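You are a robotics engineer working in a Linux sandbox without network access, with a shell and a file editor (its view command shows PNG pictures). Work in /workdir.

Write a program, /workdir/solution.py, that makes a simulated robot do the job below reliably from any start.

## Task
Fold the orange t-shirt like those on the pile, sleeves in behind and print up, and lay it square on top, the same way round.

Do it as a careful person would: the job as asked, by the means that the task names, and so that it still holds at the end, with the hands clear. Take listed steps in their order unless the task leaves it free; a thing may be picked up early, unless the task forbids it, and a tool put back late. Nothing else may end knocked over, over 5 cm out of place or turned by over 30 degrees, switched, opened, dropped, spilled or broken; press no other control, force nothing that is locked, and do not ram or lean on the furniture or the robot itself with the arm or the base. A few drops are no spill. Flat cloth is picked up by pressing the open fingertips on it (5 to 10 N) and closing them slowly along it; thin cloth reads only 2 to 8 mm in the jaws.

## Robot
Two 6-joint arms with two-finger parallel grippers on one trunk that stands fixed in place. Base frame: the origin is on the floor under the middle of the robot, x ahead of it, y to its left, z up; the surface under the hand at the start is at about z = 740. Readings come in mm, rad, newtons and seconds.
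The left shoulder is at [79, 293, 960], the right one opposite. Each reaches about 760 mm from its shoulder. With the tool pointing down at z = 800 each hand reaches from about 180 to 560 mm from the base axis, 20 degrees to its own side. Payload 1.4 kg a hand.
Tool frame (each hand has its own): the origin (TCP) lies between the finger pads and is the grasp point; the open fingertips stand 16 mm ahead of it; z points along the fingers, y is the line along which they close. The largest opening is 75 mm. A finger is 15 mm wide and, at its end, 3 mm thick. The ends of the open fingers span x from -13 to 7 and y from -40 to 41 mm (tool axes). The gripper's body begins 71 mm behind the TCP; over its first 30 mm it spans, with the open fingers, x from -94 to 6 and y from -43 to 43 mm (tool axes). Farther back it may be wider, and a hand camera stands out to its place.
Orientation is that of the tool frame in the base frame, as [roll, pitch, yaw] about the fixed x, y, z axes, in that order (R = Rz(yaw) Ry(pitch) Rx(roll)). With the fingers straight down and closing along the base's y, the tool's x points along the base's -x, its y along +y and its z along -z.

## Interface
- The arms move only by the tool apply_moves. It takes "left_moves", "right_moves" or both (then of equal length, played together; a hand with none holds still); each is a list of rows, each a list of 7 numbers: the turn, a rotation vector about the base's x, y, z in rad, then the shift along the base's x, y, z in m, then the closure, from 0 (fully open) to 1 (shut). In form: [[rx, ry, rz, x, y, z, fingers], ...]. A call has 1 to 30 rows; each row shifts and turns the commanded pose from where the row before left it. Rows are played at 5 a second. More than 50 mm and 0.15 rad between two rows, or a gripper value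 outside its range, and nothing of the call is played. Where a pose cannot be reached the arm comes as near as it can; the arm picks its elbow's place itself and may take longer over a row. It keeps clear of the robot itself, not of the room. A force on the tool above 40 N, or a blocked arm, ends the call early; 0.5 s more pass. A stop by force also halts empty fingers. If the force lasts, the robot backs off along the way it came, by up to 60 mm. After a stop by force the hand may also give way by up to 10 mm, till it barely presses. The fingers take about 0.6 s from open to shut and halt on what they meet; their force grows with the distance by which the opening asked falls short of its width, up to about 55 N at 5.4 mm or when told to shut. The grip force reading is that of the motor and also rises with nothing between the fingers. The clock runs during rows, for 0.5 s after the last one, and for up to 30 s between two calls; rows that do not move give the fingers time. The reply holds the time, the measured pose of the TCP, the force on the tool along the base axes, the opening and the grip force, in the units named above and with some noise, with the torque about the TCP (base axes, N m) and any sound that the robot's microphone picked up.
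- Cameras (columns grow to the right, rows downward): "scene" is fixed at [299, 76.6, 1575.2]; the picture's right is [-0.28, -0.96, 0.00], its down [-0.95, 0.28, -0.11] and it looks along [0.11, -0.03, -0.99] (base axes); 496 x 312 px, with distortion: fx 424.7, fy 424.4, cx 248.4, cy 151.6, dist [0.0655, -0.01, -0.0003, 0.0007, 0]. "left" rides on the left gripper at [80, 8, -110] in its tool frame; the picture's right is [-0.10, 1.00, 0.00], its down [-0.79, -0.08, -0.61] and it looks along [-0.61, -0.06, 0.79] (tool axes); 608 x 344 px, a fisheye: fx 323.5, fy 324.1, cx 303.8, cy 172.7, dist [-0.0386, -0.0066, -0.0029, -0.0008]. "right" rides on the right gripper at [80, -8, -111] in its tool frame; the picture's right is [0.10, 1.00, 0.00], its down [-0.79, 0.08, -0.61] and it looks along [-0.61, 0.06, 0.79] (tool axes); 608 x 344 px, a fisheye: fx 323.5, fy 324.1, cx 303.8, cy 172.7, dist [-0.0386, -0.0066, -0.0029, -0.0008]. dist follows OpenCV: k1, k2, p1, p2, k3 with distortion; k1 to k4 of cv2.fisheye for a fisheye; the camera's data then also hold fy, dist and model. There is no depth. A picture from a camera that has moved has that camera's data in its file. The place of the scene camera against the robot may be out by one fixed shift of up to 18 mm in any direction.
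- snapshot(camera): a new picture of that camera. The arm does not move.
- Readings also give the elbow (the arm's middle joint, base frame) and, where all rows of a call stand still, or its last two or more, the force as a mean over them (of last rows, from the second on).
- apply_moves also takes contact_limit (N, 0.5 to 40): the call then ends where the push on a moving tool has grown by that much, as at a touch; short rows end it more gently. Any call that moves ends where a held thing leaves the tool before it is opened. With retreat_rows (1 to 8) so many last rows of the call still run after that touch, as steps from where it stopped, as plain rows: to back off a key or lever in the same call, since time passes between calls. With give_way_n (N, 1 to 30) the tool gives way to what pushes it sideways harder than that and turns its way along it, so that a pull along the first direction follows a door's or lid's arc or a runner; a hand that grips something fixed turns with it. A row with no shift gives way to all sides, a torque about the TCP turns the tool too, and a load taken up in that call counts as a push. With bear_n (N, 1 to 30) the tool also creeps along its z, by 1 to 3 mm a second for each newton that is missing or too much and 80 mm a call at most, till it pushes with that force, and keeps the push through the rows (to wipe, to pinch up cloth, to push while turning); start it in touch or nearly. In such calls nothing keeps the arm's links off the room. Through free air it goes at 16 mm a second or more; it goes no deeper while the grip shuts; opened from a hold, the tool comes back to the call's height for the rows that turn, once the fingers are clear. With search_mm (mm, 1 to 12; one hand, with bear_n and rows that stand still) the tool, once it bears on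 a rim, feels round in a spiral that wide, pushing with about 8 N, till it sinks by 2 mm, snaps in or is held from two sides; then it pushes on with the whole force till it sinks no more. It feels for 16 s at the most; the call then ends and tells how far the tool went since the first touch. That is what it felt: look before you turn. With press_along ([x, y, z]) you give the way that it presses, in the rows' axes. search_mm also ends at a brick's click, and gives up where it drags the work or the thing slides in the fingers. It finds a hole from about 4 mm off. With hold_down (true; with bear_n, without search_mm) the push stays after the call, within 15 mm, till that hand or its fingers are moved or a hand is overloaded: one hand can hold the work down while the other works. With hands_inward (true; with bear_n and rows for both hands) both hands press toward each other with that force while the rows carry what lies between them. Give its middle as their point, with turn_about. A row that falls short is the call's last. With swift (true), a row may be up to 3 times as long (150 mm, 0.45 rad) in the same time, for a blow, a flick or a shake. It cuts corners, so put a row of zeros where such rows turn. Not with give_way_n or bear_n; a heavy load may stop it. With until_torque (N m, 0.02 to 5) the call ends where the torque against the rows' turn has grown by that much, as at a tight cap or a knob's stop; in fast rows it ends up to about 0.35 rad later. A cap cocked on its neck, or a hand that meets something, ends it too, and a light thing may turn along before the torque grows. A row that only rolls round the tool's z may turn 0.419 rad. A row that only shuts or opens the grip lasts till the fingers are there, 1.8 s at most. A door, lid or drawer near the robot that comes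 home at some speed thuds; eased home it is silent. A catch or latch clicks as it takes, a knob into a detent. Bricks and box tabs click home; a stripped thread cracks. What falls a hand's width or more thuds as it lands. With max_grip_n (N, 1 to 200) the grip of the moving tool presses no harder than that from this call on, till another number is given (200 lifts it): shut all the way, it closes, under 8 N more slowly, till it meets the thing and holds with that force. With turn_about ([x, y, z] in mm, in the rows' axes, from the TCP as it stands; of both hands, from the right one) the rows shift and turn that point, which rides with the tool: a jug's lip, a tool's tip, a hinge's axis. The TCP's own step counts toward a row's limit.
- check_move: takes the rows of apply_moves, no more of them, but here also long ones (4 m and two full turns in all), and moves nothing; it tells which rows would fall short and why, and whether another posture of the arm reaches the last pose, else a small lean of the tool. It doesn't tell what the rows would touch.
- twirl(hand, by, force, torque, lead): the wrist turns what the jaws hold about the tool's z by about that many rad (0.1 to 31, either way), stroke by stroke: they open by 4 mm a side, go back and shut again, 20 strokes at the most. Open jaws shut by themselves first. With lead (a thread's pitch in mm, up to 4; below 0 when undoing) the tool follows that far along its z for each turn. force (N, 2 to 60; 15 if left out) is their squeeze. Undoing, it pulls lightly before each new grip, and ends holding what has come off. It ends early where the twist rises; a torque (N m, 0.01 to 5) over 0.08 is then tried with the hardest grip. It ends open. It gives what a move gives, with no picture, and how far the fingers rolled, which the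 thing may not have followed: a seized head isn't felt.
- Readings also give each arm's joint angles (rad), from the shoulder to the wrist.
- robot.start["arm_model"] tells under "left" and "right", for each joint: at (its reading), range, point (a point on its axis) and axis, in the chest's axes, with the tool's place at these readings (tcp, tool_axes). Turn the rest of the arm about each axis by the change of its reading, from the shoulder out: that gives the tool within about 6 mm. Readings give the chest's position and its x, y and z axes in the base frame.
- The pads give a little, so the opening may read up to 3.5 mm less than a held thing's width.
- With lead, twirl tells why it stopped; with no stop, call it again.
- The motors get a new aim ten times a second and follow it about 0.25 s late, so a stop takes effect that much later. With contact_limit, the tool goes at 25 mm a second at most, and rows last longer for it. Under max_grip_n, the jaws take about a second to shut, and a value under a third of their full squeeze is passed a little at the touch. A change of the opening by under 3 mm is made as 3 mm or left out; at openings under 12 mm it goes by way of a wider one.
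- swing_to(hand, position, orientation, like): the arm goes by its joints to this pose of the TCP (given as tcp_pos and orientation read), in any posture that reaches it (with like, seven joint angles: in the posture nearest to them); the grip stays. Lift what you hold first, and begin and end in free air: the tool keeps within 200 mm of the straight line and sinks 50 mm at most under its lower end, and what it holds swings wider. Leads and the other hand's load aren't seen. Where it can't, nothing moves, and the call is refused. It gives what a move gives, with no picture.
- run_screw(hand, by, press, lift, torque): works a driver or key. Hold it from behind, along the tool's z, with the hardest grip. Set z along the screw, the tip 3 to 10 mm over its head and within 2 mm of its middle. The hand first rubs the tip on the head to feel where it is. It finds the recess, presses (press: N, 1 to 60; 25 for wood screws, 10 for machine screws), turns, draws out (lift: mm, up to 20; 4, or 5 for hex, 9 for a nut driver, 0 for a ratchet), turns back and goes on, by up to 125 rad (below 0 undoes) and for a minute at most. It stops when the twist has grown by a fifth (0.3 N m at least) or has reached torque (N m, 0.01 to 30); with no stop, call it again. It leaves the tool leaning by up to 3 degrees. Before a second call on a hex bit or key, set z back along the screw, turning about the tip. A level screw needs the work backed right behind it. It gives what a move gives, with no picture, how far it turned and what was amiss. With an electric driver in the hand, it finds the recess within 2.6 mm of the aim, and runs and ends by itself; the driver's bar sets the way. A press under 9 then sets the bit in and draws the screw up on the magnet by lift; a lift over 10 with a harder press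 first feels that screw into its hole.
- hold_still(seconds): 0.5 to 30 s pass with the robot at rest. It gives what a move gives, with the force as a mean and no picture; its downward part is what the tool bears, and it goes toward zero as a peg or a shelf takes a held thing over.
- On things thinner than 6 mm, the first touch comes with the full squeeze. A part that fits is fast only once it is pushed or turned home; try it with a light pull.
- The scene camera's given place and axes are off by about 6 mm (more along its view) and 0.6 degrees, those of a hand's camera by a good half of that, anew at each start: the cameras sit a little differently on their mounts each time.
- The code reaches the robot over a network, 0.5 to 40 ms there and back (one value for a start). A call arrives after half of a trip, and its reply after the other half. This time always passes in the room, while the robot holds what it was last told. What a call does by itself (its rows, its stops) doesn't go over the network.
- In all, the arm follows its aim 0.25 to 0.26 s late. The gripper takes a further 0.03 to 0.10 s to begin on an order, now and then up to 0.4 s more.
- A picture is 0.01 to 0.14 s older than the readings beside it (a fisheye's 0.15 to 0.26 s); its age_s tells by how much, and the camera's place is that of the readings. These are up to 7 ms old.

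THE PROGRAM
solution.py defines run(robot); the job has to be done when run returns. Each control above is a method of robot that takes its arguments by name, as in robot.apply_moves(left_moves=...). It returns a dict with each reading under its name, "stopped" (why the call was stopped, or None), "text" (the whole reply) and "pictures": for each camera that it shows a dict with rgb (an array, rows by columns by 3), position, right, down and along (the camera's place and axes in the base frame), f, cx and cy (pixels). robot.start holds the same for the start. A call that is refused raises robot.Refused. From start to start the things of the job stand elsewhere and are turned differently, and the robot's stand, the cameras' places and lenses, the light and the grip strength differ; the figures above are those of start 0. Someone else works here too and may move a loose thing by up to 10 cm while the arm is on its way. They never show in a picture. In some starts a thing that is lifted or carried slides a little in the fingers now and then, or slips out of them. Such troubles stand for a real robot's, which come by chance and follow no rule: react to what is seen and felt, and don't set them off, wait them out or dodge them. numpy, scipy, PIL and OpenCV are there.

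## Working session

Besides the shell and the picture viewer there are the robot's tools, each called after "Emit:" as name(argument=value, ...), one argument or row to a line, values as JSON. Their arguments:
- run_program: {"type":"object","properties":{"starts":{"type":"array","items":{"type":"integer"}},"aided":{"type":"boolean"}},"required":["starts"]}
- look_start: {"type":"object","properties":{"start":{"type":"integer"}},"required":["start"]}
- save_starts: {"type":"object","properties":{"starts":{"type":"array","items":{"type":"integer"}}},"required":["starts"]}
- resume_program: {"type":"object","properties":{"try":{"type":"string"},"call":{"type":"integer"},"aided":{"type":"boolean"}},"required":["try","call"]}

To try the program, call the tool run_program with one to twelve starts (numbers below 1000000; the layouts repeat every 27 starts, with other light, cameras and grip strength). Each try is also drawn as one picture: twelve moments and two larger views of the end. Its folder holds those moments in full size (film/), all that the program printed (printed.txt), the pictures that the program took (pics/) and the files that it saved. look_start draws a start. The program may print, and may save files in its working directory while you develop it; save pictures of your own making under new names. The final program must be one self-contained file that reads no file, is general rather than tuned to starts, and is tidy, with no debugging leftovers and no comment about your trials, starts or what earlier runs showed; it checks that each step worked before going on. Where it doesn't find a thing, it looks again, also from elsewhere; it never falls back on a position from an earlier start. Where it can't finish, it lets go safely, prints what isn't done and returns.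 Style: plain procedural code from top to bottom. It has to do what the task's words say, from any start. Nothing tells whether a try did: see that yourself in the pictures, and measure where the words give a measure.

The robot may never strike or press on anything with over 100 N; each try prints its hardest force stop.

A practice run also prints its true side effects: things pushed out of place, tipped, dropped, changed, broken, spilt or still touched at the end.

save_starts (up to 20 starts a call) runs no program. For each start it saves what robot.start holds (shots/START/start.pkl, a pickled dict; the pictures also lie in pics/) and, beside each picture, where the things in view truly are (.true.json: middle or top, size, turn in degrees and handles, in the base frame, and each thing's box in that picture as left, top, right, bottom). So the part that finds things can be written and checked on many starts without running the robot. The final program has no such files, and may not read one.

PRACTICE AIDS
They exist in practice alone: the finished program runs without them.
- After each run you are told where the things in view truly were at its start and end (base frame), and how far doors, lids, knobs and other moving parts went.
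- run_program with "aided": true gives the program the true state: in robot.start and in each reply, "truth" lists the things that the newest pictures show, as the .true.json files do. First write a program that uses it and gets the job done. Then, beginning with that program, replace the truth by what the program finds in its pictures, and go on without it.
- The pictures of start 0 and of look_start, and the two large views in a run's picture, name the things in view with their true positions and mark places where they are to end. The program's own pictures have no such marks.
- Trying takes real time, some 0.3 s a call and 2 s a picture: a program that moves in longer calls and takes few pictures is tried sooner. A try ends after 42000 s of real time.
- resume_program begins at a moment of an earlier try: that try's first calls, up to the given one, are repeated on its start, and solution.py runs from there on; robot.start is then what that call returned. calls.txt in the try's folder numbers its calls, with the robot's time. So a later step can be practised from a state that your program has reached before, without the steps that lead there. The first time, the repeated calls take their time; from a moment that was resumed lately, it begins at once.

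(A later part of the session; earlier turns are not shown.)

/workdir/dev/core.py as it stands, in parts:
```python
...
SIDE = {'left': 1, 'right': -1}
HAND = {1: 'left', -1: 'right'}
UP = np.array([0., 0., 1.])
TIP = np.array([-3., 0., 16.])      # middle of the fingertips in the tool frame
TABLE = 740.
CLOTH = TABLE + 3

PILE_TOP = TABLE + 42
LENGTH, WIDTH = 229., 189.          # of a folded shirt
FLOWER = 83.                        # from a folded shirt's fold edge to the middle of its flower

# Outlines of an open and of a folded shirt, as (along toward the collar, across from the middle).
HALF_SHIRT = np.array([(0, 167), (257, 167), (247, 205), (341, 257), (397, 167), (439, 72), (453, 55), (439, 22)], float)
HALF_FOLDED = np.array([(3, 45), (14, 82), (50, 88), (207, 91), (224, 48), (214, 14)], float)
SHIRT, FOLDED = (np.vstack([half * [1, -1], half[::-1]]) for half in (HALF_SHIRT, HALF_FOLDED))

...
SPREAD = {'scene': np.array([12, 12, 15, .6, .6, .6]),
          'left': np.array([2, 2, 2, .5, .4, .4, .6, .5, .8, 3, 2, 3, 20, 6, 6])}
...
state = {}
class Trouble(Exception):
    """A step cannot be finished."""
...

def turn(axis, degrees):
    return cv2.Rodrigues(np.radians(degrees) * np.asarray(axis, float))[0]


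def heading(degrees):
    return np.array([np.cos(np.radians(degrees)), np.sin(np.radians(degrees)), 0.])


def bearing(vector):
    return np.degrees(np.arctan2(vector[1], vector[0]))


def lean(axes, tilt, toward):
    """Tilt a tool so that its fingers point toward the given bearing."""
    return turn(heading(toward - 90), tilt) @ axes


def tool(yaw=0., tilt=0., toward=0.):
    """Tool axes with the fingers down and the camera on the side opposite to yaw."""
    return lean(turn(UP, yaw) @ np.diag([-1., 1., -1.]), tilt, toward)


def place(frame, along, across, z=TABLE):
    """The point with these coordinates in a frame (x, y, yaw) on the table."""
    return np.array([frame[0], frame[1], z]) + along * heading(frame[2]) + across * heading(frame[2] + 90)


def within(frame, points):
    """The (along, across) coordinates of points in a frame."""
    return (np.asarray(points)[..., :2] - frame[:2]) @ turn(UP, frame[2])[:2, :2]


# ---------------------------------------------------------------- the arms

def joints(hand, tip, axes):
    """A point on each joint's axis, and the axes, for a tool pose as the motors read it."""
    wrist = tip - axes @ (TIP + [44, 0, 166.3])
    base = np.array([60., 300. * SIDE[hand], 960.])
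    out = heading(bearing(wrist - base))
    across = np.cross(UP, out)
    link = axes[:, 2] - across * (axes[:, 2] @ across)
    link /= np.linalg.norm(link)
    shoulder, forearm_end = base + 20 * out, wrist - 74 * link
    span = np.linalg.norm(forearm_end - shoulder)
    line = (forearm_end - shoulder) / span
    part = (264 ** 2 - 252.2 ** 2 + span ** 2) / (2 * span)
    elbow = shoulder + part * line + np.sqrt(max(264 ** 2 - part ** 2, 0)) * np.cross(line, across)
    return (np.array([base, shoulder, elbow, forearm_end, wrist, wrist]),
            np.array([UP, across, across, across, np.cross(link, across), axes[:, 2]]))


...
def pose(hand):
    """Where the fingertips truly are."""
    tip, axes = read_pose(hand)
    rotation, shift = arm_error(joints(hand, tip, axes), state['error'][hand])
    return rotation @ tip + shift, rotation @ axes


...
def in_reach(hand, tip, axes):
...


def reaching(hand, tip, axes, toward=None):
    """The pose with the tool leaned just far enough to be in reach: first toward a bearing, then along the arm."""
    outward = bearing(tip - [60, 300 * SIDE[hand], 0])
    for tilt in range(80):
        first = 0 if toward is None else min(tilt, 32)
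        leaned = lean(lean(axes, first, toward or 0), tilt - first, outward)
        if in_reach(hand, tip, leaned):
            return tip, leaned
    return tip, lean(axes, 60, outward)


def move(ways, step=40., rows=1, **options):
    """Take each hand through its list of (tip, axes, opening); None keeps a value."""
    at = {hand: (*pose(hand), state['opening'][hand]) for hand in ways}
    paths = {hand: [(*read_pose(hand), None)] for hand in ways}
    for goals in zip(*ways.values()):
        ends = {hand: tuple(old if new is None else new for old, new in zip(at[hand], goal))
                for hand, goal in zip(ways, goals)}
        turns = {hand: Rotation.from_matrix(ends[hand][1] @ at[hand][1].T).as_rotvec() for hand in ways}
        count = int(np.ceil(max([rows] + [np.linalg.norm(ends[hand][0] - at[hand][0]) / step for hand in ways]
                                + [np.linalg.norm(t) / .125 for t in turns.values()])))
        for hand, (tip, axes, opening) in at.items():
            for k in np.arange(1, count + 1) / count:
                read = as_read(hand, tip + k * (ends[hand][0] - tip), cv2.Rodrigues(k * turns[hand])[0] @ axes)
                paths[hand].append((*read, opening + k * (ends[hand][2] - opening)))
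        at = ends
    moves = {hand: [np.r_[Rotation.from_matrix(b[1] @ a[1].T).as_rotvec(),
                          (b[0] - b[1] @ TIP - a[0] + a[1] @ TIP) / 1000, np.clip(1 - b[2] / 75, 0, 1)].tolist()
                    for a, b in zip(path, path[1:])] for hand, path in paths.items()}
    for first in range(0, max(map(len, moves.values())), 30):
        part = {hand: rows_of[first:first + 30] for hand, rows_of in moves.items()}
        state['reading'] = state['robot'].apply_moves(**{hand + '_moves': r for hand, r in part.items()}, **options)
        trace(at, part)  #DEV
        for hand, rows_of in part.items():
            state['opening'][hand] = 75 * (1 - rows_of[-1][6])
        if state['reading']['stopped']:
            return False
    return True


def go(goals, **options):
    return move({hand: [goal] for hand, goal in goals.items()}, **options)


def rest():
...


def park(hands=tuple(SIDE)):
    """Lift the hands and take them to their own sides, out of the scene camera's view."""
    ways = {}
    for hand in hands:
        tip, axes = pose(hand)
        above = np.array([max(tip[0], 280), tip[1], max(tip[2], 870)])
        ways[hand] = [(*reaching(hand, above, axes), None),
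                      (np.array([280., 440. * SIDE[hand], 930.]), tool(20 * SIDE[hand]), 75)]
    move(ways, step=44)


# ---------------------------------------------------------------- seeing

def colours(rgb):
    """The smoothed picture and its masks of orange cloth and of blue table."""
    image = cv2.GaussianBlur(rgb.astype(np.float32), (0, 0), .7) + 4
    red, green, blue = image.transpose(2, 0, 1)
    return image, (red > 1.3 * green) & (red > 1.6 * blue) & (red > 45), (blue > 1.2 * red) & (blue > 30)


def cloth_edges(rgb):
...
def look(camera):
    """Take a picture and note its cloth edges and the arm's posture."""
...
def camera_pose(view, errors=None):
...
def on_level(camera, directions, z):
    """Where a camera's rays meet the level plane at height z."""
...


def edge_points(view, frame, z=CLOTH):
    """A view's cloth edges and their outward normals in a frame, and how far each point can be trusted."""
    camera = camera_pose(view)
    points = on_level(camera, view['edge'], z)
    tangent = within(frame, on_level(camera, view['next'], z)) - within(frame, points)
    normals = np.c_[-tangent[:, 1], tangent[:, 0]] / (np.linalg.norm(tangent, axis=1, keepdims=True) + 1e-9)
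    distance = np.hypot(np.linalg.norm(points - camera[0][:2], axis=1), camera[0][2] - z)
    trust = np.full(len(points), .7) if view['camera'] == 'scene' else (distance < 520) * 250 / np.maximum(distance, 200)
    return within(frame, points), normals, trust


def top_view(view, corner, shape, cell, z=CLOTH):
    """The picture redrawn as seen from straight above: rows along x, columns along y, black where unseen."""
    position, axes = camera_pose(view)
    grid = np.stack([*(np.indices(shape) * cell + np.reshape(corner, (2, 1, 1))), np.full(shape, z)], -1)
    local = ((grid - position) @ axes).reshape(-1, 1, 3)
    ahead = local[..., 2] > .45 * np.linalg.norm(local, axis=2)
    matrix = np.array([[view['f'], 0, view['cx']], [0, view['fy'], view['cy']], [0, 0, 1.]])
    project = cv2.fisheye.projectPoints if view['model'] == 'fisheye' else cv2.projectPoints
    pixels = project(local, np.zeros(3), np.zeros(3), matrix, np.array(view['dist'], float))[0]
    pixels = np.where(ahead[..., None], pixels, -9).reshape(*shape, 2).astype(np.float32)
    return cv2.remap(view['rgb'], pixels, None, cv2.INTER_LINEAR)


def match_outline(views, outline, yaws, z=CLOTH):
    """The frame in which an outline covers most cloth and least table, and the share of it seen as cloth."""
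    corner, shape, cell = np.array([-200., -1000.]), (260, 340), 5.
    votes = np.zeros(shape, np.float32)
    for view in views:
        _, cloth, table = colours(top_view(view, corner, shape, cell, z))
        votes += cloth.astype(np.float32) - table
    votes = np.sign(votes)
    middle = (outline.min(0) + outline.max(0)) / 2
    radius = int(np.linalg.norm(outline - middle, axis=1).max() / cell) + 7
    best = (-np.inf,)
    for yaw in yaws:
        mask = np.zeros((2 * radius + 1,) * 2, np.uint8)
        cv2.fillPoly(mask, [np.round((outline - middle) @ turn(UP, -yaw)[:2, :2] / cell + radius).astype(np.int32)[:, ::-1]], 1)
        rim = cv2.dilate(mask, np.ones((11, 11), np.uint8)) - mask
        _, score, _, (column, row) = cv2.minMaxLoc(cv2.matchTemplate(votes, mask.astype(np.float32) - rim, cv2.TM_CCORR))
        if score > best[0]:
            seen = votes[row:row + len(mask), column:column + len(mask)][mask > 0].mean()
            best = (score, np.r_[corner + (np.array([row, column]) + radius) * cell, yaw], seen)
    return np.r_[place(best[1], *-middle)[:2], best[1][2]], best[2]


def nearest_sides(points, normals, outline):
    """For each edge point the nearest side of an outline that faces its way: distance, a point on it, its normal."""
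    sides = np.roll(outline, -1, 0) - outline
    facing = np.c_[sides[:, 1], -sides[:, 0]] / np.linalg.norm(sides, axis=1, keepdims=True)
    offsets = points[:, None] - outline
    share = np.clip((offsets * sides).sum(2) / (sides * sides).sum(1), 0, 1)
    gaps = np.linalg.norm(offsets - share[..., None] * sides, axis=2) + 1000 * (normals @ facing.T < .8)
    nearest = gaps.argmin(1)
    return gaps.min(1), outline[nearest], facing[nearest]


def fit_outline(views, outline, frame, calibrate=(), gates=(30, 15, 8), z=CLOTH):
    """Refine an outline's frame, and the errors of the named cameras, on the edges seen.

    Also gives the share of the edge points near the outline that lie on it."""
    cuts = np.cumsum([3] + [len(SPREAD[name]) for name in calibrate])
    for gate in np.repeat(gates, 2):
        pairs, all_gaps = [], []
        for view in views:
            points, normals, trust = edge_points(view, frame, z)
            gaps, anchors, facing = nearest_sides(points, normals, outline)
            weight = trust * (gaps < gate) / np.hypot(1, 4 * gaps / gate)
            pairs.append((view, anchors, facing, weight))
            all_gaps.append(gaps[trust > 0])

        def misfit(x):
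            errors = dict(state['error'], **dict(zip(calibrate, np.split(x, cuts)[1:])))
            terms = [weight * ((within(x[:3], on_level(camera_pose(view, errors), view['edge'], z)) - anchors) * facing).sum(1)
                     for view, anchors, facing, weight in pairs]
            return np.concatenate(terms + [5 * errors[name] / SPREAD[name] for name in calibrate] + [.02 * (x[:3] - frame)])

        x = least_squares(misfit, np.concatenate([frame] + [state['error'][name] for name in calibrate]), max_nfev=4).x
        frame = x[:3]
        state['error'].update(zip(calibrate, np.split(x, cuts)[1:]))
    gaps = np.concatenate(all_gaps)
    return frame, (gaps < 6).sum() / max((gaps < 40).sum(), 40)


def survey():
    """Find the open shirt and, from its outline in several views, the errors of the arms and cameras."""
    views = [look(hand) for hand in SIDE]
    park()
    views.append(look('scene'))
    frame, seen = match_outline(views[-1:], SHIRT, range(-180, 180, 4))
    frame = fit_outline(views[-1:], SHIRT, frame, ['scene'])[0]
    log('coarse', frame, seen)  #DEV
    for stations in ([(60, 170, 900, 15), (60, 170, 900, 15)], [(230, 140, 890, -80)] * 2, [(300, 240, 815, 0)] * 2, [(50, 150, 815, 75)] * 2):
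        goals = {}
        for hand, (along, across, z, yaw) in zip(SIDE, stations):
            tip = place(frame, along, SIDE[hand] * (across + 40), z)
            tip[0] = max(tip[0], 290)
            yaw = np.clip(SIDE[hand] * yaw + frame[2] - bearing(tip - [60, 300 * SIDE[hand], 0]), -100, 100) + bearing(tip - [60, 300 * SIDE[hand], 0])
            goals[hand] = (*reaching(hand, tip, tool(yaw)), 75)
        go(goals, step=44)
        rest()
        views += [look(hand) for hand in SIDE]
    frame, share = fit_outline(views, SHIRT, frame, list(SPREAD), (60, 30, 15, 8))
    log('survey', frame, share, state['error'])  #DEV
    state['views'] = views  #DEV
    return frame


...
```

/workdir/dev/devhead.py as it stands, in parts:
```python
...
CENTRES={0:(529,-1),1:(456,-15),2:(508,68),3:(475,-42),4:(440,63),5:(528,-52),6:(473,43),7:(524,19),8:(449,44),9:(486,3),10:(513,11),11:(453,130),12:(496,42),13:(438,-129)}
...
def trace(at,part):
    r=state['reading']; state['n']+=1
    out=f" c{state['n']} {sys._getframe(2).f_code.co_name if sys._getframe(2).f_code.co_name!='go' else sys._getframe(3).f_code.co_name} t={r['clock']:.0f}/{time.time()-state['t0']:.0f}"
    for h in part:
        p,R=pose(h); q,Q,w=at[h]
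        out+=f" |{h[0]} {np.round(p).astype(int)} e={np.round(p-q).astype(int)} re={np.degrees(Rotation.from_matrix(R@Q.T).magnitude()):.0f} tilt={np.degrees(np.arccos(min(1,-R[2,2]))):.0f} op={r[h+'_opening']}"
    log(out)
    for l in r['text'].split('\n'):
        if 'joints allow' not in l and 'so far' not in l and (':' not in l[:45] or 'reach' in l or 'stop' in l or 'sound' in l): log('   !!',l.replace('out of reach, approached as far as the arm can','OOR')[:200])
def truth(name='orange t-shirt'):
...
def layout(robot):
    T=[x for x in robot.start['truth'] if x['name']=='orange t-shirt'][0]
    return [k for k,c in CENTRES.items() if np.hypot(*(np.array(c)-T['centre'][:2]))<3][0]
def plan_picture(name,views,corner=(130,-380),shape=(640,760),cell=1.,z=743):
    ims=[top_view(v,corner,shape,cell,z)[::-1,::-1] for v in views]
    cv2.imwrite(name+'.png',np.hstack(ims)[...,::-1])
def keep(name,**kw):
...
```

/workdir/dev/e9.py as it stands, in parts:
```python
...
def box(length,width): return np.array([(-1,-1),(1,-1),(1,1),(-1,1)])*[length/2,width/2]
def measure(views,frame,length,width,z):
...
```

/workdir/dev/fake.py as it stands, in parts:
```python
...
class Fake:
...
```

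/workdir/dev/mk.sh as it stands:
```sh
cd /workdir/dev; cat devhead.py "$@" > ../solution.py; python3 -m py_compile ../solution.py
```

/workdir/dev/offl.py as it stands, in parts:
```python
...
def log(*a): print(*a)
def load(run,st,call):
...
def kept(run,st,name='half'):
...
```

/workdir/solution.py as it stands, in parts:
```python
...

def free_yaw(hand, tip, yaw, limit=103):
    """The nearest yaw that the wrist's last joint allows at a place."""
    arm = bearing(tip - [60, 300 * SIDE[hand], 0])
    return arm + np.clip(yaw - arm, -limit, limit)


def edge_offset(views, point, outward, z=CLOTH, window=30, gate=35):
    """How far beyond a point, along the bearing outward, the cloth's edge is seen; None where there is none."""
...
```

View /workdir/tmp/m.png

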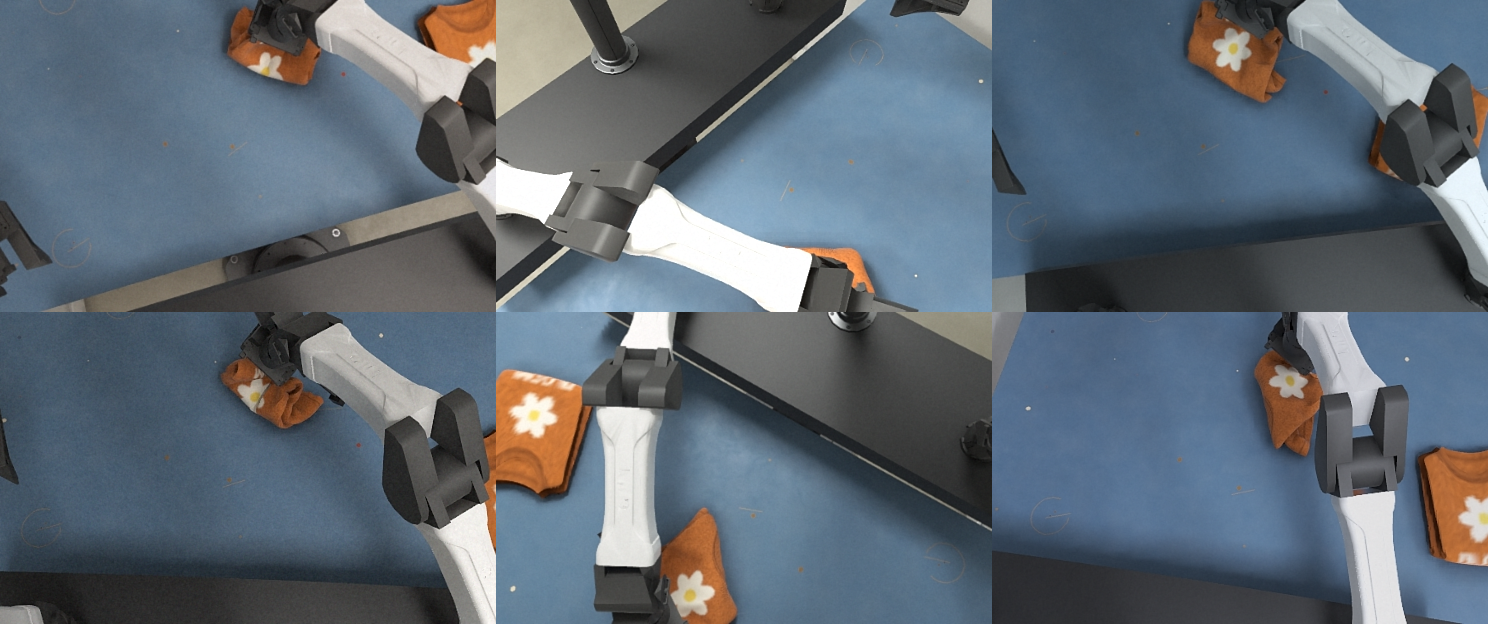

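```bash
cd /workdir/dev; python3 - <<'E'
s=open('core.py').read()
def rep(a,b,n=1):
    global s
    assert s.count(a)>=1,a
    s=s.replace(a,b)
rep('''TABLE = 740.
CLOTH = TABLE + 3

PILE_TOP = TABLE + 42
LENGTH, WIDTH = 229., 189.          # of a folded shirt
FLOWER = 83.                        # from a folded shirt's fold edge to the middle of its flower
''','''TABLE = 740.
PILE_TOP = TABLE + 42
LENGTH, WIDTH = 229., 189.          # of a folded shirt
FLOWER = 83.                        # from a folded shirt's fold edge to the middle of its flower
SIDE_FOLD = 99.                     # from the shirt's middle to the line about which a side is turned in
HEM_FOLD = 372.                     # how far along the shirt its hem is carried
TOLERANCE = 25.

# Heights of the foot and of the top of the cloth's edge.
FLAT, STRIP, PACKET, PILE = TABLE + np.array([(3, 3), (5, 12), (7, 23), (8, 32)])
''')
rep('''def turn(axis''','''def turn(axis''')
rep('''# ---------------------------------------------------------------- the arms
''','''def box(length, width):
    return np.array([(0, -.5), (1, -.5), (1, .5), (0, .5)]) * [length, width]


def wrapped(degrees):
    return (degrees + 180) % 360 - 180


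# ---------------------------------------------------------------- the arms

def arm_base(hand):
    return np.array([60., 300. * SIDE[hand], 960.])

''')
rep("base = np.array([60., 300. * SIDE[hand], 960.])\n    out","base = arm_base(hand)\n    out")
rep("outward = bearing(tip - [60, 300 * SIDE[hand], 0])","outward = bearing(tip - arm_base(hand))")
rep('''def move(ways''','''def free_yaw(hand, tip, yaw, limit=103):
    """The nearest yaw that the wrist's last joint allows at a place."""
    arm = bearing(tip - arm_base(hand))
    return arm + np.clip(yaw - arm, -limit, limit)


def move(ways''')
rep('''        if state['reading']['stopped']:
            return False
    return True
''','''        if state['reading']['stopped'] and 'bear_n' not in options:
            raise Trouble(f"a move was stopped ({state['reading']['stopped']})")
''')
rep("    return move({hand: [goal] for hand, goal in goals.items()}, **options)","    move({hand: [goal] for hand, goal in goals.items()}, **options)")
rep('''    move(ways, step=44)
''','''    move(ways, step=44)


def let_go():
    """Open the fingers where they are and take the hands away."""
    for _ in range(3):
        try:
            go({hand: (None, None, max(state['opening'][hand], 30)) for hand in SIDE}, rows=3)
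            return park()
        except Trouble as trouble:
            print('While letting go:', trouble)
''')
a=s.index('def edge_points'); b=s.index('def top_view')
s=s[:a]+'''def edge_heights(view, levels):
    """The height of each edge point: an edge that faces the camera shows its foot, any other its top."""
    camera = camera_pose(view)
    points, beside = (on_level(camera, view[name], levels[0]) for name in ('edge', 'next'))
    tangent, sight = beside - points, points - camera[0][:2]
    return np.where(tangent[:, :1] * sight[:, 1:] > tangent[:, 1:] * sight[:, :1], levels[1], levels[0])


def edge_points(view, frame, levels):
    """A view's cloth edges and their outward normals in a frame, and how far each point can be trusted."""
    camera, z = camera_pose(view), edge_heights(view, levels)
    points, beside = (within(frame, on_level(camera, view[name], z)) for name in ('edge', 'next'))
    normals = (beside - points)[:, ::-1] * [-1, 1] / (np.linalg.norm(beside - points, axis=1, keepdims=True) + 1e-9)
    distance = np.hypot(np.linalg.norm(points - within(frame, camera[0]), axis=1), camera[0][2] - z[:, 0])
    trust = np.full(len(points), .7) if view['camera'] == 'scene' else (distance < 520) * 250 / np.maximum(distance, 200)
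    return points, normals, trust


def seen_edges(views, frame, levels):
    """The trusted edge points of several views in a frame, and their normals."""
    points, normals, trust = map(np.concatenate, zip(*(edge_points(view, frame, levels) for view in views)))
    return points[trust > 0], normals[trust > 0]


def edge_offset(views, point, outward, levels, window=30):
    """How far beyond a point, along the bearing outward, the cloth's edge is seen; None where there is none."""
    points, normals = seen_edges(views, np.r_[point[:2], outward], levels)
    near = (abs(points[:, 0]) < 35) & (abs(points[:, 1]) < window) & (normals[:, 0] > .75)
    if near.sum() < 4:
        return None
    points, normals = points[near], normals[near]
    return np.median(points[:, 0] + points[:, 1] * np.median(normals[:, 1] / normals[:, 0]))


'''+s[b:]
rep("def top_view(view, corner, shape, cell, z=CLOTH):","def top_view(view, corner, shape, cell, z):")
a=s.index('def match_outline'); b=s.index('def nearest_sides')
s=s[:a]+'''def match_outline(views, outline, guess, levels, reach=140, spin=32):
    """The frame near a guess in which an outline covers most cloth and least table."""
    middle, cell = (outline.min(0) + outline.max(0)) / 2, 5.
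    radius = int(np.linalg.norm(outline - middle, axis=1).max() / cell) + 7
    size = radius + int(reach / cell)
    corner = place(guess, *middle)[:2] - size * cell
    votes = np.zeros((2 * size + 1,) * 2, np.float32)
    for view in views:
        _, cloth, table = colours(top_view(view, corner, votes.shape, cell, np.mean(levels)))
        votes += cloth.astype(np.float32) - table
    best_score, best = 0, None
    for yaw in guess[2] + np.arange(-spin, spin + 1, 4):
        polygon = np.round((outline - middle) @ turn(UP, -yaw)[:2, :2] / cell + radius).astype(np.int32)
        mask = cv2.fillPoly(np.zeros((2 * radius + 1,) * 2, np.uint8), [polygon[:, ::-1]], 1)
        rim = cv2.dilate(mask, np.ones((11, 11), np.uint8)) - mask
        scores = cv2.matchTemplate(np.sign(votes), mask.astype(np.float32) - rim, cv2.TM_CCORR)
        _, score, _, (column, row) = cv2.minMaxLoc(scores)
        if score > max(best_score, .3 * mask.sum()):
            best_score, best = score, np.r_[corner + (np.array([row, column]) + radius) * cell, yaw]
    if best is None:
        raise Trouble('the shirt was not found')
    return np.r_[place(best, *-middle)[:2], best[2]]


'''+s[b:]
rep("def fit_outline(views, outline, frame, calibrate=(), gates=(30, 15, 8), z=CLOTH):","def fit_outline(views, outline, frame, levels, calibrate=(), gates=(25, 12, 8)):")
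rep("edge_points(view, frame, z)\n            gaps","edge_points(view, frame, levels)\n            gaps")
rep("pairs.append((view, anchors, facing, weight))","pairs.append((view, edge_heights(view, levels), anchors, facing, weight))")
rep('''            terms = [weight * ((within(x[:3], on_level(camera_pose(view, errors), view['edge'], z)) - anchors) * facing).sum(1)
                     for view, anchors, facing, weight in pairs]
            return np.concatenate(terms + [5 * errors[name] / SPREAD[name] for name in calibrate] + [.02 * (x[:3] - frame)])
''','''            terms = [5 * errors[name] / SPREAD[name] for name in calibrate] + [.02 * (x[:3] - frame)]
            for view, z, anchors, facing, weight in pairs:
                points = within(x[:3], on_level(camera_pose(view, errors), view['edge'], z))
                terms.append(weight * ((points - anchors) * facing).sum(1))
            return np.concatenate(terms)
''')
a=s.index('def survey'); s=s[:a]+'''def measure(views, frame, length, width, levels):
    """The frame, length and width of the folded cloth near a frame."""
    frame = match_outline(views, box(length, width), frame, levels)
    for gates in ((50, 35), (25,)):
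        frame = fit_outline(views, box(length, width), frame, levels, gates=gates)[0]
        middles = (length, 0), (length / 2, width / 2), (0, 0), (length / 2, -width / 2)
        far, left, near, right = (edge_offset(views, place(frame, *middle), frame[2] + 90 * k, levels, 70) or 0
                                  for k, middle in enumerate(middles))
        frame = np.r_[place(frame, -near, (left - right) / 2)[:2], frame[2]]
        length, width = length + far + near, width + left + right
    log('MEASURE', frame, round(length), round(width))  #DEV
    return frame, length, width


def find_print(view, near, z):
    """The frame of the folded shirt that lies print up nearest to a point, from its flower and lettering; or None."""
    corner, cell = near[:2] - 400, 2.5
    image, cloth, table = colours(top_view(view, corner, (320, 320), cell, z))
    if not cloth.any():
        return None
    light = ~cloth & ~table & (image[..., 1] > 1.25 * np.median(image[cloth][:, 1]))
    holes, count = ndimage.label(ndimage.binary_fill_holes(cloth) & ~cloth)
    flowers = [corner + cell * np.argwhere(holes == k).mean(0) for k in range(1, count + 1)
               if 2500 < light[holes == k].sum() * cell ** 2 < 9000]
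    if not flowers:
        return None
    flower = min(flowers, key=lambda point: np.linalg.norm(point - near[:2]))
    letters = corner + cell * np.argwhere(light & ndimage.binary_dilation(cloth, iterations=3)) - flower
    letters = letters[abs(np.linalg.norm(letters, axis=1) - 82) < 24]
    yaw = bearing(-letters.mean(0)) if len(letters) > 30 else 0.
    return np.r_[flower - FLOWER * heading(yaw)[:2], yaw]


def look_at(hand, target, yaw, distance=400.):
    """Look down at a point with a hand's camera, from as near the given yaw as the arm allows."""
    toward = bearing(target - arm_base(hand))
    for swerve, tilt in ((swerve, tilt) for swerve in range(0, 130, 12) for tilt in range(0, 55, 3)):
        axes = lean(tool(free_yaw(hand, target, yaw + SIDE[hand] * swerve)), tilt, toward)
        tip = target + axes @ (np.array([-83, 0, 126.]) - distance * np.array([-.51, 0, .86]))
        if in_reach(hand, tip, axes) and tip[0] > 240:
            break
    go({hand: (tip, axes, 75)}, step=44)
    rest()
    return look(hand)


def look_over(frame, along):
    """Views of a place on the shirt, by the nearer hand's camera and, with the hand away, by the scene camera."""
    target = place(frame, along, 0)
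    hand = 'left' if target[1] > -40 else 'right'
    view = look_at(hand, target, frame[2] - 90 * SIDE[hand])
    park([hand])
    return [view, look('scene')]


def check_unmoved(before):
    """Make sure that the cloth lies where an earlier picture of the scene camera shows it."""
    (_, cloth, table), (_, cloth_now, table_now) = colours(before['rgb']), colours(look('scene')['rgb'])
    if min(ndimage.binary_erosion(change).sum() for change in (cloth & table_now, table & cloth_now)) > 40:
        raise Trouble('the cloth has been moved')
'''
open('core.py','w').write(s)
E
cat > grasp.py <<'E'


# ---------------------------------------------------------------- handling cloth

def holds(hand):
    return state['opening'][hand] < 1 and state['reading'][hand + '_opening'] > .8


def scoop(grasps, levels, inset, scene, opening=45.):
    """Take cloth by an edge or a corner, given as hand: (point, the edges' outward bearings, tool axes).

    The inner finger pins the cloth while the outer one slides in from the bare table and stands the edge up.
    Gives the points on the edge as they were last seen, and where the fingertips closed."""
    points = {hand: point for hand, (point, _, _) in grasps.items()}
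    outward = {hand: heading(np.mean(edges)) for hand, (_, edges, _) in grasps.items()}
    hands, tools = list(grasps), {}
    for hand, (point, edges, axes) in grasps.items():
        along_edge = np.cross(UP, outward[hand])
        along_edge *= np.sign(along_edge @ (point - arm_base(hand)))
        for tip in (point - outward[hand] * inset, point + outward[hand] * (opening / 2 - inset) + UP * 20):
            axes = reaching(hand, tip, axes, bearing(along_edge))[1]
        tools[hand] = axes

    def above(height):
        return {hand: (points[hand] + outward[hand] * (opening / 2 - inset) + UP * height, tools[hand], opening)
                for hand in hands}

    thickness = (levels[1] - levels[0]) / 2
    go({hand: (*reaching(hand, tip, axes), opening) for hand, (tip, axes, _) in above(85 + thickness).items()}, step=44)
    for repeat in range(3):
        go(above(50 + thickness))
        go(above(34 + thickness))
        if not repeat:
            check_unmoved(scene)
        for hand in hands:
            view = look(hand)
            for edge in grasps[hand][1]:
                log('   offset', hand, edge_offset([view], points[hand], edge, levels))  #DEV
                points[hand] = points[hand] + heading(edge) * (edge_offset([view], points[hand], edge, levels) or 0)
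        go(above(12))
        press = dict(bear_n=6, press_along=[0, 0, -1], rows=5)
        go({hand: (None, None, None) for hand in hands}, **press)
        go({hand: (pose(hand)[0] - outward[hand] * (opening / 2 - 1), None, 0) for hand in hands}, **press)
        for hand in hands: look(hand); log('   held', hand, round((points[hand] - pose(hand)[0]) @ outward[hand]), state['reading'][hand + '_opening'])  #DEV
        hands = [hand for hand in hands if not holds(hand)]
        if not hands:
            tips = {hand: pose(hand)[0] for hand in grasps}
            go({hand: (tip + UP * 26, None, 0) for hand, tip in tips.items()})
            return points, tips
        go({hand: (pose(hand)[0] + UP * 40, None, 20) for hand in hands})
        inset += 4
    raise Trouble('the cloth could not be picked up')


def arc(start, end, top, count=12):
    """Points from start to end that climb to the height top and come down gently, so that cloth lies out flat."""
    shares = np.linspace(0, 1, count + 1)[1:]
    span = np.linalg.norm((end - start)[:2])
    points = start + shares[:, None] * (end - start)
    points[:, 2] = np.minimum(top, np.minimum(start[2] + span * shares, end[2] + .6 * span * (1 - shares)))
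    return points


def carry(ways, toward=None, opening=0, rows=1):
    """Take each hand through its list of (tip, axes), leaned as its reach demands; shut fingers must keep their hold."""
    move({hand: [(*reaching(hand, tip, axes, toward), opening) for tip, axes in way] for hand, way in ways.items()},
         step=44, rows=rows)
    if not opening and not all(map(holds, ways)):
        raise Trouble('the cloth slipped out of the fingers')


def lay_down(ways, onward, sweep, toward=None):
    """Carry cloth to the end of its way and open the fingers as they slide on, which strokes the held edge flat."""
    for part in (slice(-2), slice(-2, None)):
        carry({hand: way[part] for hand, way in ways.items()}, toward)
    for hand in ways: look(hand)  #DEV
    for steps in ([14 * onward, sweep * onward], [(sweep - 5) * onward + 75 * UP]):
        carry({hand: [(way[-1][0] + step, way[-1][1]) for step in steps] for hand, way in ways.items()}, toward, 28, 2)
E
cat > main.py <<'E'


# ---------------------------------------------------------------- finding the shirt and the pile

def survey():
    """Find the open shirt and, from its outline in several views, the errors of the arms and cameras."""
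    state['error'] = {name: np.zeros(len(spread)) for name, spread in SPREAD.items()}
    views = [look(hand) for hand in SIDE]
    park()
    views.append(look('scene'))
    shirt = match_outline(views, SHIRT, np.array([260., 0, 0]), FLAT, reach=400, spin=180)
    shirt = fit_outline(views[-1:], SHIRT, shirt, FLAT, ['scene'], (30, 15, 8))[0]
    log('coarse', shirt)  #DEV
    for along, across, z, yaw in (60, 210, 900, 15), (230, 180, 890, -80), (300, 280, 815, 0), (50, 190, 815, 75):
        goals = {}
        for hand, side in SIDE.items():
            tip = place(shirt, along, side * across, z)
            tip[0] = max(tip[0], 290)
            goals[hand] = (*reaching(hand, tip, tool(free_yaw(hand, tip, shirt[2] + side * yaw, 100))), 75)
        go(goals, step=44)
        rest()
        views += [look(hand) for hand in SIDE]
    state['shirt'], share = fit_outline(views, SHIRT, shirt, FLAT, list(SPREAD), (60, 30, 15, 8))
    log('survey', state['shirt'], share, state['error'])  #DEV
    park()
    if share < .8:
        raise Trouble('the views of the shirt do not agree')


def find_pile(hand):
    """The frame of the pile's top shirt, with its origin in the middle of the fold edge."""
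    side = SIDE[hand]
    stations = [np.array([x, y * s, PILE_TOP]) for s in (side, -side)
                for x, y in ((400, 430), (300, 330), (300, 560), (540, 450))]
    for station in stations:
        hand = HAND[np.sign(station[1])]
        pile, fits = find_print(look_at(hand, station, 0), station, PILE_TOP), []
        while pile is not None and len(fits) < 3:
            middle = place(pile, 100, 0, PILE_TOP)
            view = look_at(hand, middle, pile[2])
            pile = find_print(view, middle, PILE_TOP)
            if pile is not None:
                pile, share = fit_outline([view], FOLDED, pile, PILE)
                log('pile', pile, share)  #DEV
                fits.append((share, pile))
                if share > .9:
                    break
        share, pile = max(fits, key=lambda fit: fit[0], default=(0, None))
        if share > .5:
            return pile
        park([hand])
    raise Trouble('the pile was not found')


# ---------------------------------------------------------------- folding

def sticking_out(views, shirt, side):
    """The (along, across) of the edge points on one side of the shirt that lie well beyond its fold line."""
    points = seen_edges(views, shirt, FLAT)[0] * [1, side]
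    limit = np.interp(points[:, 0], [-20, 0, 220, 247, 341, 453, 473], [0, 185, 185, 225, 280, 100, 0])
    return points[(points[:, 1] > SIDE_FOLD + 22) & (points[:, 1] < limit)]


def fold_side(side):
    """Turn one side of the shirt, with its sleeve, in over the back."""
    hand, done = HAND[side], state['folded']
    scene = look('scene')
    outline = np.clip(SHIRT, [0, -WIDTH / 2 if -1 in done else -np.inf], [np.inf, WIDTH / 2 if 1 in done else np.inf])
    shirt = match_outline([scene], outline, state['shirt'], FLAT)
    shirt = state['shirt'] = fit_outline([scene], SHIRT, shirt, FLAT)[0]
    log('refit', shirt)  #DEV
    along, across = state.get(('flap', side), (324, 248))
    inward = shirt[2] - 90 * side
    grasp = place(shirt, along, side * across), [inward + 180], tool(shirt[2], 5, inward)
    start = scoop({hand: grasp}, FLAT, 20, scene)[1][hand]
    along, across = within(shirt, start)
    end = place(shirt, along, 2 * side * SIDE_FOLD - across, start[2] + 24 + 5 * len(done))
    way = [(tip, tool(shirt[2])) for tip in arc(start + UP * 24, end, start[2] + 65)]
    try:
        lay_down({hand: way}, heading(inward), 45, shirt[2])
    except Trouble as trouble:
        print('While folding a side:', trouble)
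        let_go()
    park([hand])
    views = [look(hand), look('scene')]
    plan_picture('step%d' % (len(done) + 1), views[1:]); log(truth())  #DEV
    points = sticking_out(views, shirt, side)
    if len(points) > 10:
        along = np.clip(points[points[:, 1].argmax(), 0], 30, 324)
        state['flap', side] = along, points[np.argsort(abs(points[:, 0] - along))[:6], 1].max()
        raise Trouble('a side of the shirt still sticks out')
    done.append(side)


def fold_half():
    """Take the hem by both corners, draw the shirt within reach and lay the hem up to the collar."""
    views = look_over(state['shirt'], 220)
    plan_picture('strip', views)  #DEV
    strip, length, width = measure(views, state['shirt'], 440, WIDTH, STRIP)
    state['shirt'] = strip
    keep('sides', frame=strip)  #DEV
    if length < 380:
        raise Trouble('the shirt does not lie flat')
    grasps = {}
    for hand, side in SIDE.items():
        corner, edges = place(strip, 0, side * width / 2), [strip[2] + 180 * side, strip[2] + 90 * side]
        for edge, other in edges, edges[::-1]:
            corner = corner + heading(edge) * (edge_offset(views, corner - 28 * heading(other), edge, STRIP) or 0)
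        yaw = free_yaw(hand, corner, strip[2] + 45 * side)
        grasps[hand] = corner, edges, lean(tool(yaw, 6, yaw - 90 * side), 24, yaw + 180)
    corners, tips = scoop(grasps, STRIP, 28, views[-1])

    forward = heading(strip[2])
    hem = within(strip, list(corners.values()))[:, 0].mean()
    (left_along, left_across), (right_along, right_across) = within(strip, [tips['left'], tips['right']])
    pull = max(0, (min(tip[0] for tip in tips.values()) - 235) / forward[0])
    reach = 2 * hem + HEM_FOLD - (left_along + right_along) / 2 - pull
    log('hem', hem, left_along, left_across, right_along, right_across, 'pull', pull)  #DEV
    starts, ways = {}, {}
    for hand, side in SIDE.items():
        start, axes = starts[hand] = tips[hand] - pull * forward + UP * 14, pose(hand)[1]
        end = place(strip, reach, side * (left_across - right_across) / 2, tips[hand][2] + 34)
        last = tool(free_yaw(hand, end, strip[2] + 80 * side), 22, strip[2] - 90 * side)
        spin = Rotation.from_matrix(last @ axes.T).as_rotvec()
        path = arc(start, end, tips[hand][2] + 130, 14)
        ways[hand] = [(tip, cv2.Rodrigues(spin * (k + 1) / len(path))[0] @ axes) for k, tip in enumerate(path)]
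    carry({hand: [start] for hand, start in starts.items()})
    state['shirt'] = np.r_[place(strip, hem - pull, 0)[:2], strip[2]]
    try:
        lay_down(ways, forward, 38)
    except Trouble:
        back = {hand: [(tip, axes) for tip in arc(pose(hand)[0], start, start[2] + 90)]
                for hand, (start, axes) in starts.items() if holds(hand)}
        if back:
            lay_down(back, -forward, 20)
        raise
    park()
    state['shirt'] = np.r_[place(state['shirt'], 215, 0)[:2], strip[2]]


# ---------------------------------------------------------------- bringing the shirt to the pile

def trail(path, direction, drawbar=125):
    """The directions that a towed packet takes along the hand's path, as a trailer does."""
    pivot, directions = path[0] - drawbar * heading(direction), [direction]
    for a, b in zip(path, path[1:]):
        for point in np.linspace(a, b, 6)[1:]:
            direction += wrapped(bearing(point - pivot) - direction)
            pivot = point - drawbar * heading(direction)
        directions.append(direction)
    return np.array(directions)


def towing(hand, path, directions, slant):
    """The hand's poses as it draws the packet by its fold edge."""
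    return [(tip, tool(free_yaw(hand, tip, direction - (90 + slant) * SIDE[hand], 112)))
            for tip, direction in zip(path, directions)]


def roll_over(hand, start, packet, length, slant):
    """Draw the packet back to make room, then lead its fold edge low over its collar, which turns the print up."""
    side = SIDE[hand]
    back = np.array([255., -side * min(170 - side * start[1], 215), start[2] + 12])
    path = np.linspace(start + UP * 12, back, 7)
    directions = trail(path, packet[2] + 180) - 180
    carry({hand: towing(hand, path, directions, slant)[1:]})
    look(hand)  #DEV
    path = arc(back, back + heading(directions[-1]) * (2 * length - 30) + UP * 25, start[2] + 90, 14)
    state.update(shirt=np.r_[path[-1, :2], directions[-1] + 180], print_up=True)
    carry({hand: towing(hand, path, [directions[-1]] * len(path), slant)})
    look(hand); look('scene')  #DEV
    return directions[-1]


def way_round(hand, start, direction, pile):
    """A path round the pile's collar end and along its top, swung out so far that the packet arrives square."""
    side, margin = SIDE[hand], 140
    while margin > 70 and (np.linalg.norm((place(pile, LENGTH + margin, -40 * side) - arm_base(hand))[:2]) > 675
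                           or place(pile, LENGTH + margin, 0)[0] > 715):
        margin -= 5
    for swing in range(0, 75, 3):
        marks = np.array([within(pile, start) * [1, -side], (LENGTH + margin, 100), (LENGTH + margin - 45, -swing),
                          (170, -.45 * swing), (BITE, 0)])
        progress = -np.degrees(np.arctan2(marks[:, 1] - 150, marks[:, 0] - 200))
        marks = marks[np.r_[True, progress[1:-1] > progress[0] + 20, True]]
        knots = np.r_[0, np.cumsum(np.linalg.norm(np.diff(marks, axis=0), axis=1) ** .5)]
        curve = CubicSpline(knots, marks, bc_type='natural')(np.linspace(0, knots[-1], 200))
        run = np.r_[0, np.cumsum(np.linalg.norm(np.diff(curve, axis=0), axis=1))]
        even = np.linspace(0, run[-1], max(4, int(run[-1] / 30)))
        along, across = (np.interp(even, run, values) for values in curve.T)
        path = np.array([place(pile, a, -side * b) for a, b in zip(along, across)])
        directions = trail(path, direction)
        if side * wrapped(pile[2] + 180 - directions[-1]) < 1:
            break
    log('round', direction, 'margin', margin, 'swing', swing, 'left', wrapped(directions[-1] + 180 - pile[2]))  #DEV
    gap = np.hypot(np.maximum(along - LENGTH, 0), np.maximum(abs(across) - WIDTH / 2, 0))
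    heights = np.minimum(PILE_TOP + LIFT - .7 * np.maximum(gap - 110, 0), PILE_TOP + 22 + .5 * (run[-1] - even))
    path[:, 2] = np.maximum(heights, TABLE + 30)
    return path, directions


def take_to_pile():
    """Take the packet by its fold edge, turn it over, and tow it onto the pile from the collar end."""
    if not state['print_up']:
        state['pile'] = find_pile('right')
    pile = state['pile']
    hand = 'right' if pile[1] < state['shirt'][1] else 'left'
    side = SIDE[hand]
    wrist_turn = side * (pile[2] + 90 * side - bearing(np.r_[pile[:2], 0] - arm_base(hand)))
    slant = np.clip(wrist_turn - 110, 0, 25)
    park()
    views = look_over(state['shirt'], LENGTH / 2)
    plan_picture('packet', views, corner=place(state['shirt'], 115, 0)[:2] - 200, shape=(400, 400), z=752); log(truth())  #DEV
    packet, length, width = measure(views, state['shirt'], LENGTH, WIDTH, PACKET)
    keep('half', frame=packet, pile=pile, length=length, width=width); log('slant', slant)  #DEV
    if abs(length - LENGTH) > 2 * TOLERANCE or abs(width - WIDTH) > 2 * TOLERANCE:
        raise Trouble('the folded shirt is not the right size')
    state['shirt'] = packet
    grasp = place(packet, 0, 0), [packet[2] + 180 - side * slant], tool(packet[2] - (90 + slant) * side, 11, packet[2] - side * slant)
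    start = scoop({hand: grasp}, PACKET, 20, views[-1], 40)[1][hand]
    direction = roll_over(hand, start, packet, length, slant)
    watch(pile)  #DEV
    path, directions = way_round(hand, pose(hand)[0], direction, pile)
    way = towing(hand, path, directions, slant)[1:]
    for part in (way[:-12], way[-12:-9], way[-9:-6]): carry({hand: part}); look('left'); look(hand)  #DEV
    way = way[-6:]  #DEV
    lay_down({hand: way}, -heading(pile[2]), 35)
    final(pile)  #DEV
    park()


def run(robot):
    state.update(robot=robot, reading=robot.start, folded=[], print_up=False,
                 opening={hand: robot.start[hand + '_opening'] for hand in SIDE})
    variants(robot)  #DEV
    steps = [('finding the shirt', survey), ('folding in the right side', lambda: fold_side(-1)),
             ('folding in the left side', lambda: fold_side(1)), ('folding the shirt in half', fold_half),
             ('laying the shirt on the pile', take_to_pile)]
    for number, (name, step) in enumerate(steps):
        for _ in range(3):
            try:
                log('STEP', name)  #DEV
                step()
                break
            except (Trouble, robot.Refused) as trouble:
                print(f'Trouble in {name}: {trouble}')
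                log('TROUBLE', trouble)  #DEV
                let_go()
        else:
            print('Not done:', ', '.join(name for name, _ in steps[number:]))
            return
    print('The shirt lies folded on the pile.')
E
cat > devtail.py <<'E'


BITE, LIFT = 16, 70
def variants(robot):
    global LIFT
    state.update(n=0, t0=time.time()); st=layout(robot)
    LIFT={0:50,3:50,12:50,10:50,1:70,6:70,4:70,11:70,7:90,8:90,9:90,13:90}.get(st,70); log('LAYOUT',st,'LIFT',LIFT)
def watch(pile):
    p=np.array([420,330,930.]); b=bearing(place(pile,130,0)-p)
    go({'left':(p,tool(b+15,33,b),75)},step=44)
def final(pile,name='final'):
    look('left'); v=look_at('right',place(pile,105,0,800),pile[2]); T=truth(); P=truth('folded orange t-shirt'); log(T)
    c=place(pile,115,0)[:2]; t=top_view(v,c-200,(400,400),1,800); t=cv2.warpAffine(t,cv2.getRotationMatrix2D((200,200),-pile[2],1),(400,400))
    cv2.rectangle(t,(200-95,200-115),(200+94,200+114),(0,255,0),1); cv2.imwrite(name+'.png',t[30:370,40:360][::-1,::-1,::-1])
    seen=pile
    if P:
        tp=np.r_[place(np.r_[P['centre'][:2],P['yaw']+90],-114.5,0)[:2],P['yaw']+90]; log('PILE now in seen frame',within(pile,tp[:2]).round(),round(tp[2]-pile[2],1),P['centre'][2]); pile=tp
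    if T: log('RESULT corners',within(pile,np.array(T['corners'])).round().astype(int).tolist(),'own',within(pile,np.array(T['own_corners'])).round().astype(int).tolist(),'neck',within(pile,np.array(T['neck'])).round(),'top',T['top_z'])
    look_at('right',place(seen,105,0,800),seen[2]-80,330)
E
sed -i 's/^def plan_picture(name,views,corner=(130,-380),shape=(640,760),cell=1.,z=743)/def plan_picture(name,views,corner=(130,-380),shape=(640,760),cell=1.,z=743)/' devhead.py
sh mk.sh core.py grasp.py main.py devtail.py; cat offl.py | head -3; python3 - <<'E'
import pickle
for st in (0,1,13): 
    d=pickle.load(open(f'/workdir/shots/{st}/start.pkl','rb')); print([ (t['name'],t['centre']) for t in d.get('truth',[])], list(d)[:30] if st==0 else '')
E
```

```text
import glob,json,numpy as np,cv2,sys,pickle
for f in ('devhead.py','core.py','grasp.py'): exec(open('/workdir/dev/'+f).read())
def log(*a): print(*a)
[] ['stopped', 'text', 'clock', 'left_tcp_pos', 'left_orientation', 'left_ft_force', 'left_wrist_torque', 'left_opening', 'left_finger_force', 'left_joint angles', 'left_elbow', 'right_tcp_pos', 'right_orientation', 'right_ft_force', 'right_wrist_torque', 'right_opening', 'right_finger_force', 'right_joint angles', 'right_elbow', 'chest position', 'chest axes', 'pictures', 'arm_model']
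[] 
[] 
```

```bash
cd /workdir/dev; python3 - <<'E'
s=open('main.py').read()
a="""    grasp = place(packet, 0, 0), [packet[2] + 180 - side * slant], tool(packet[2] - (90 + slant) * side, 11, packet[2] - side * slant)
"""
b="""    inward = packet[2] - side * slant
    grasp = place(packet, 0, side * BITE * np.tan(np.radians(slant))), [inward + 180], tool(inward - 90 * side, 11, inward)
"""
assert a in s; s=s.replace(a,b); open('main.py','w').write(s)
s=open('devhead.py').read()
s=s.replace("return [k for k,c in CENTRES.items() if np.hypot(*(np.array(c)-T['centre'][:2]))<3][0]","return min(CENTRES,key=lambda k:np.hypot(*(np.array(CENTRES[k])-T['centre'][:2])))")
s=s.replace("""    out=f" c{state['n']} {sys._getframe(2).f_code.co_name if sys._getframe(2).f_code.co_name!='go' else sys._getframe(3).f_code.co_name} t=""","""    nm=[sys._getframe(k).f_code.co_name for k in (2,3,4)]; nm=[x for x in nm if x not in ('go','carry')][0]
    out=f" c{state['n']} {nm} t=""")
open('devhead.py','w').write(s)
E
sh mk.sh core.py grasp.py main.py devtail.py
cat > dry.py <<'E'
from fake import *
open('log.txt','w')
for st in map(int,sys.argv[1:]):
    R=Fake(st); R.Refused=KeyError; d=pickle.load(open(f'/workdir/runs/009_start{st}/survey.pkl','rb')); frame=d['frame']; S.log('=====',st)
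    pile=pickle.load(open(f'/workdir/runs/011_start{st}/half.pkl','rb'))['pile']
    S.layout=lambda r:st; S.match_outline=lambda v,o,g,*a,**k:frame if k.get('spin') else g
    fo=S.fit_outline; S.fit_outline=lambda v,o,f,*a,**k:(f,1.); S.find_pile=lambda h:pile
    S.run(R)
E
python3 dry.py 0 1 3 4 6 7 8 9 10 11 12 13; grep -c '??' /workdir/tmp/dry/log.txt; grep '??\|=====\|^round\|slant' /workdir/tmp/dry/log.txt | cut -c1-110 | head -60
```

```text
The shirt lies folded on the pile.
The shirt lies folded on the pile.
The shirt lies folded on the pile.
The shirt lies folded on the pile.
The shirt lies folded on the pile.
The shirt lies folded on the pile.
The shirt lies folded on the pile.
The shirt lies folded on the pile.
The shirt lies folded on the pile.
The shirt lies folded on the pile.
The shirt lies folded on the pile.
The shirt lies folded on the pile.
12
===== 0
slant 0.0
round -34.159681348598724 margin 140 swing 51 left 0.9091744940971012
===== 1
slant 0.0
round -35.12973005400988 margin 140 swing 54 left 0.6110845968846945
===== 3
slant 0.0
round -35.69251296616207 margin 140 swing 54 left 0.7903472890876344
===== 4
slant 19.367095108509858
round -33.29715892950213 margin 140 swing 54 left 0.5867866063543659
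===== 6
slant 0.0
round -33.415870158507005 margin 140 swing 39 left 0.9560603557423235
===== 7
slant 0.0
round -35.614469005362025 margin 140 swing 54 left 0.5715166508589675
===== 8
slant 0.0
round -36.788761012331406 margin 140 swing 42 left 0.980478826081594
===== 9
slant 0.0
round -31.746896333714915 margin 140 swing 48 left 0.6841672631010454
===== 10
slant 0.0
round -31.787832016098804 margin 140 swing 51 left 0.8708986523556916
===== 11
slant 0.0
round -20.806032051548186 margin 140 swing 51 left 0.8995097552706
===== 12
slant 0.0
round -35.088510010003915 margin 100 swing 72 left 1.4960733925325371
===== 13
   ?? limit left [198. -53. 836.] q6 84 span 351
   ?? limit left [191. -94. 828.] q6 89 span 372
   ?? limit left [191. -94. 794.] q6 89 span 365
   ?? limit left [191. -94. 778.] q6 89 span 363
   ?? limit left [191. -94. 752.] q6 89 span 361
   ?? limit left [191. -94. 752.] q6 89 span 361
   ?? limit left [191. -94. 752.] q6 89 span 361
   ?? limit left [191. -94. 752.] q6 89 span 361
   ?? limit left [191. -94. 752.] q6 89 span 361
   ?? limit left [191. -94. 752.] q6 89 span 361
   ?? limit left [195. -96. 745.] q6 89 span 365
   ?? limit left [198. -99. 745.] q6 89 span 369
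slant 0.0
round -34.20844116171543 margin 140 swing 48 left 0.9473273136065643
```

```bash
cd /workdir/dev; cat > /tmp/t_m.py <<'E'
exec(open('/workdir/dev/offl.py').read()); exec(open('/workdir/dev/main.py').read().split('def fold_side')[0]); import ast,re
def log(*a): pass
for st in (0,1,3,4,6,7,8,9,10,11,12,13):
    D=f'/workdir/runs/011_start{st}'; L=open(D+'/log.txt').read().split('\n'); T=[ast.literal_eval(l) for l in L if l.startswith("{'name")]
    d=kept('011',st,'sides'); f=d['frame']; n=d['n']; h=kept('011',st)
    t0=time.time(); v0=[load('011',st,k) for k in (1,2,4)]; g=match_outline(v0,SHIRT,np.array([260.,0,0]),FLAT,400,180); t1=time.time()-t0
    sc=[int(re.findall(r'c(\d+) park',l)[0]) for l in L if ' park ' in l]
    s1=load('011',st,sc[2]+1); o=np.clip(SHIRT,[0,-WIDTH/2],[np.inf,np.inf]); m=match_outline([s1],o,f,FLAT); m2=fit_outline([s1],SHIRT,m,FLAT)[0]
    out=[len(sticking_out([s1],f,s)) for s in (-1,1)]
    vs=[load('011',st,n-2),load('011',st,n)]; s,l,w=measure(vs,f,440,WIDTH,STRIP); out+=[len(sticking_out(vs[1:],f,s_)) for s_ in (-1,1)]
    k=sc[5]; vp=[load('011',st,k-1),load('011',st,k+1)]; p,pl,pw=measure(vp,np.r_[place(h['frame'],-115,0)[:2],h['frame'][2]],LENGTH,WIDTH,PACKET)
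    print(st,'coarse',within(f,g[:2]).round(),round(t1,1),'refit',within(f,m2[:2]).round(),round(m2[2]-f[2],1),out,'strip',within(f,s[:2]).round(),round(s[2]-f[2],1),round(l),round(w),'packet',round(pl),round(pw),round(p[2]-f[2],1),'true',within(p,np.array(T[2]['corners'])).round().astype(int).tolist())
E
python3 /tmp/t_m.py
```

```text
Traceback (most recent call last):
  File "/tmp/t_m.py", line 11, in <module>
    k=sc[5]; vp=[load('011',st,k-1),load('011',st,k+1)]; p,pl,pw=measure(vp,np.r_[place(h['frame'],-115,0)[:2],h['frame'][2]],LENGTH,WIDTH,PACKET)
                 ~~~~^^^^^^^^^^^^^^
  File "<string>", line 7, in load
ValueError: 84 is not in list
```

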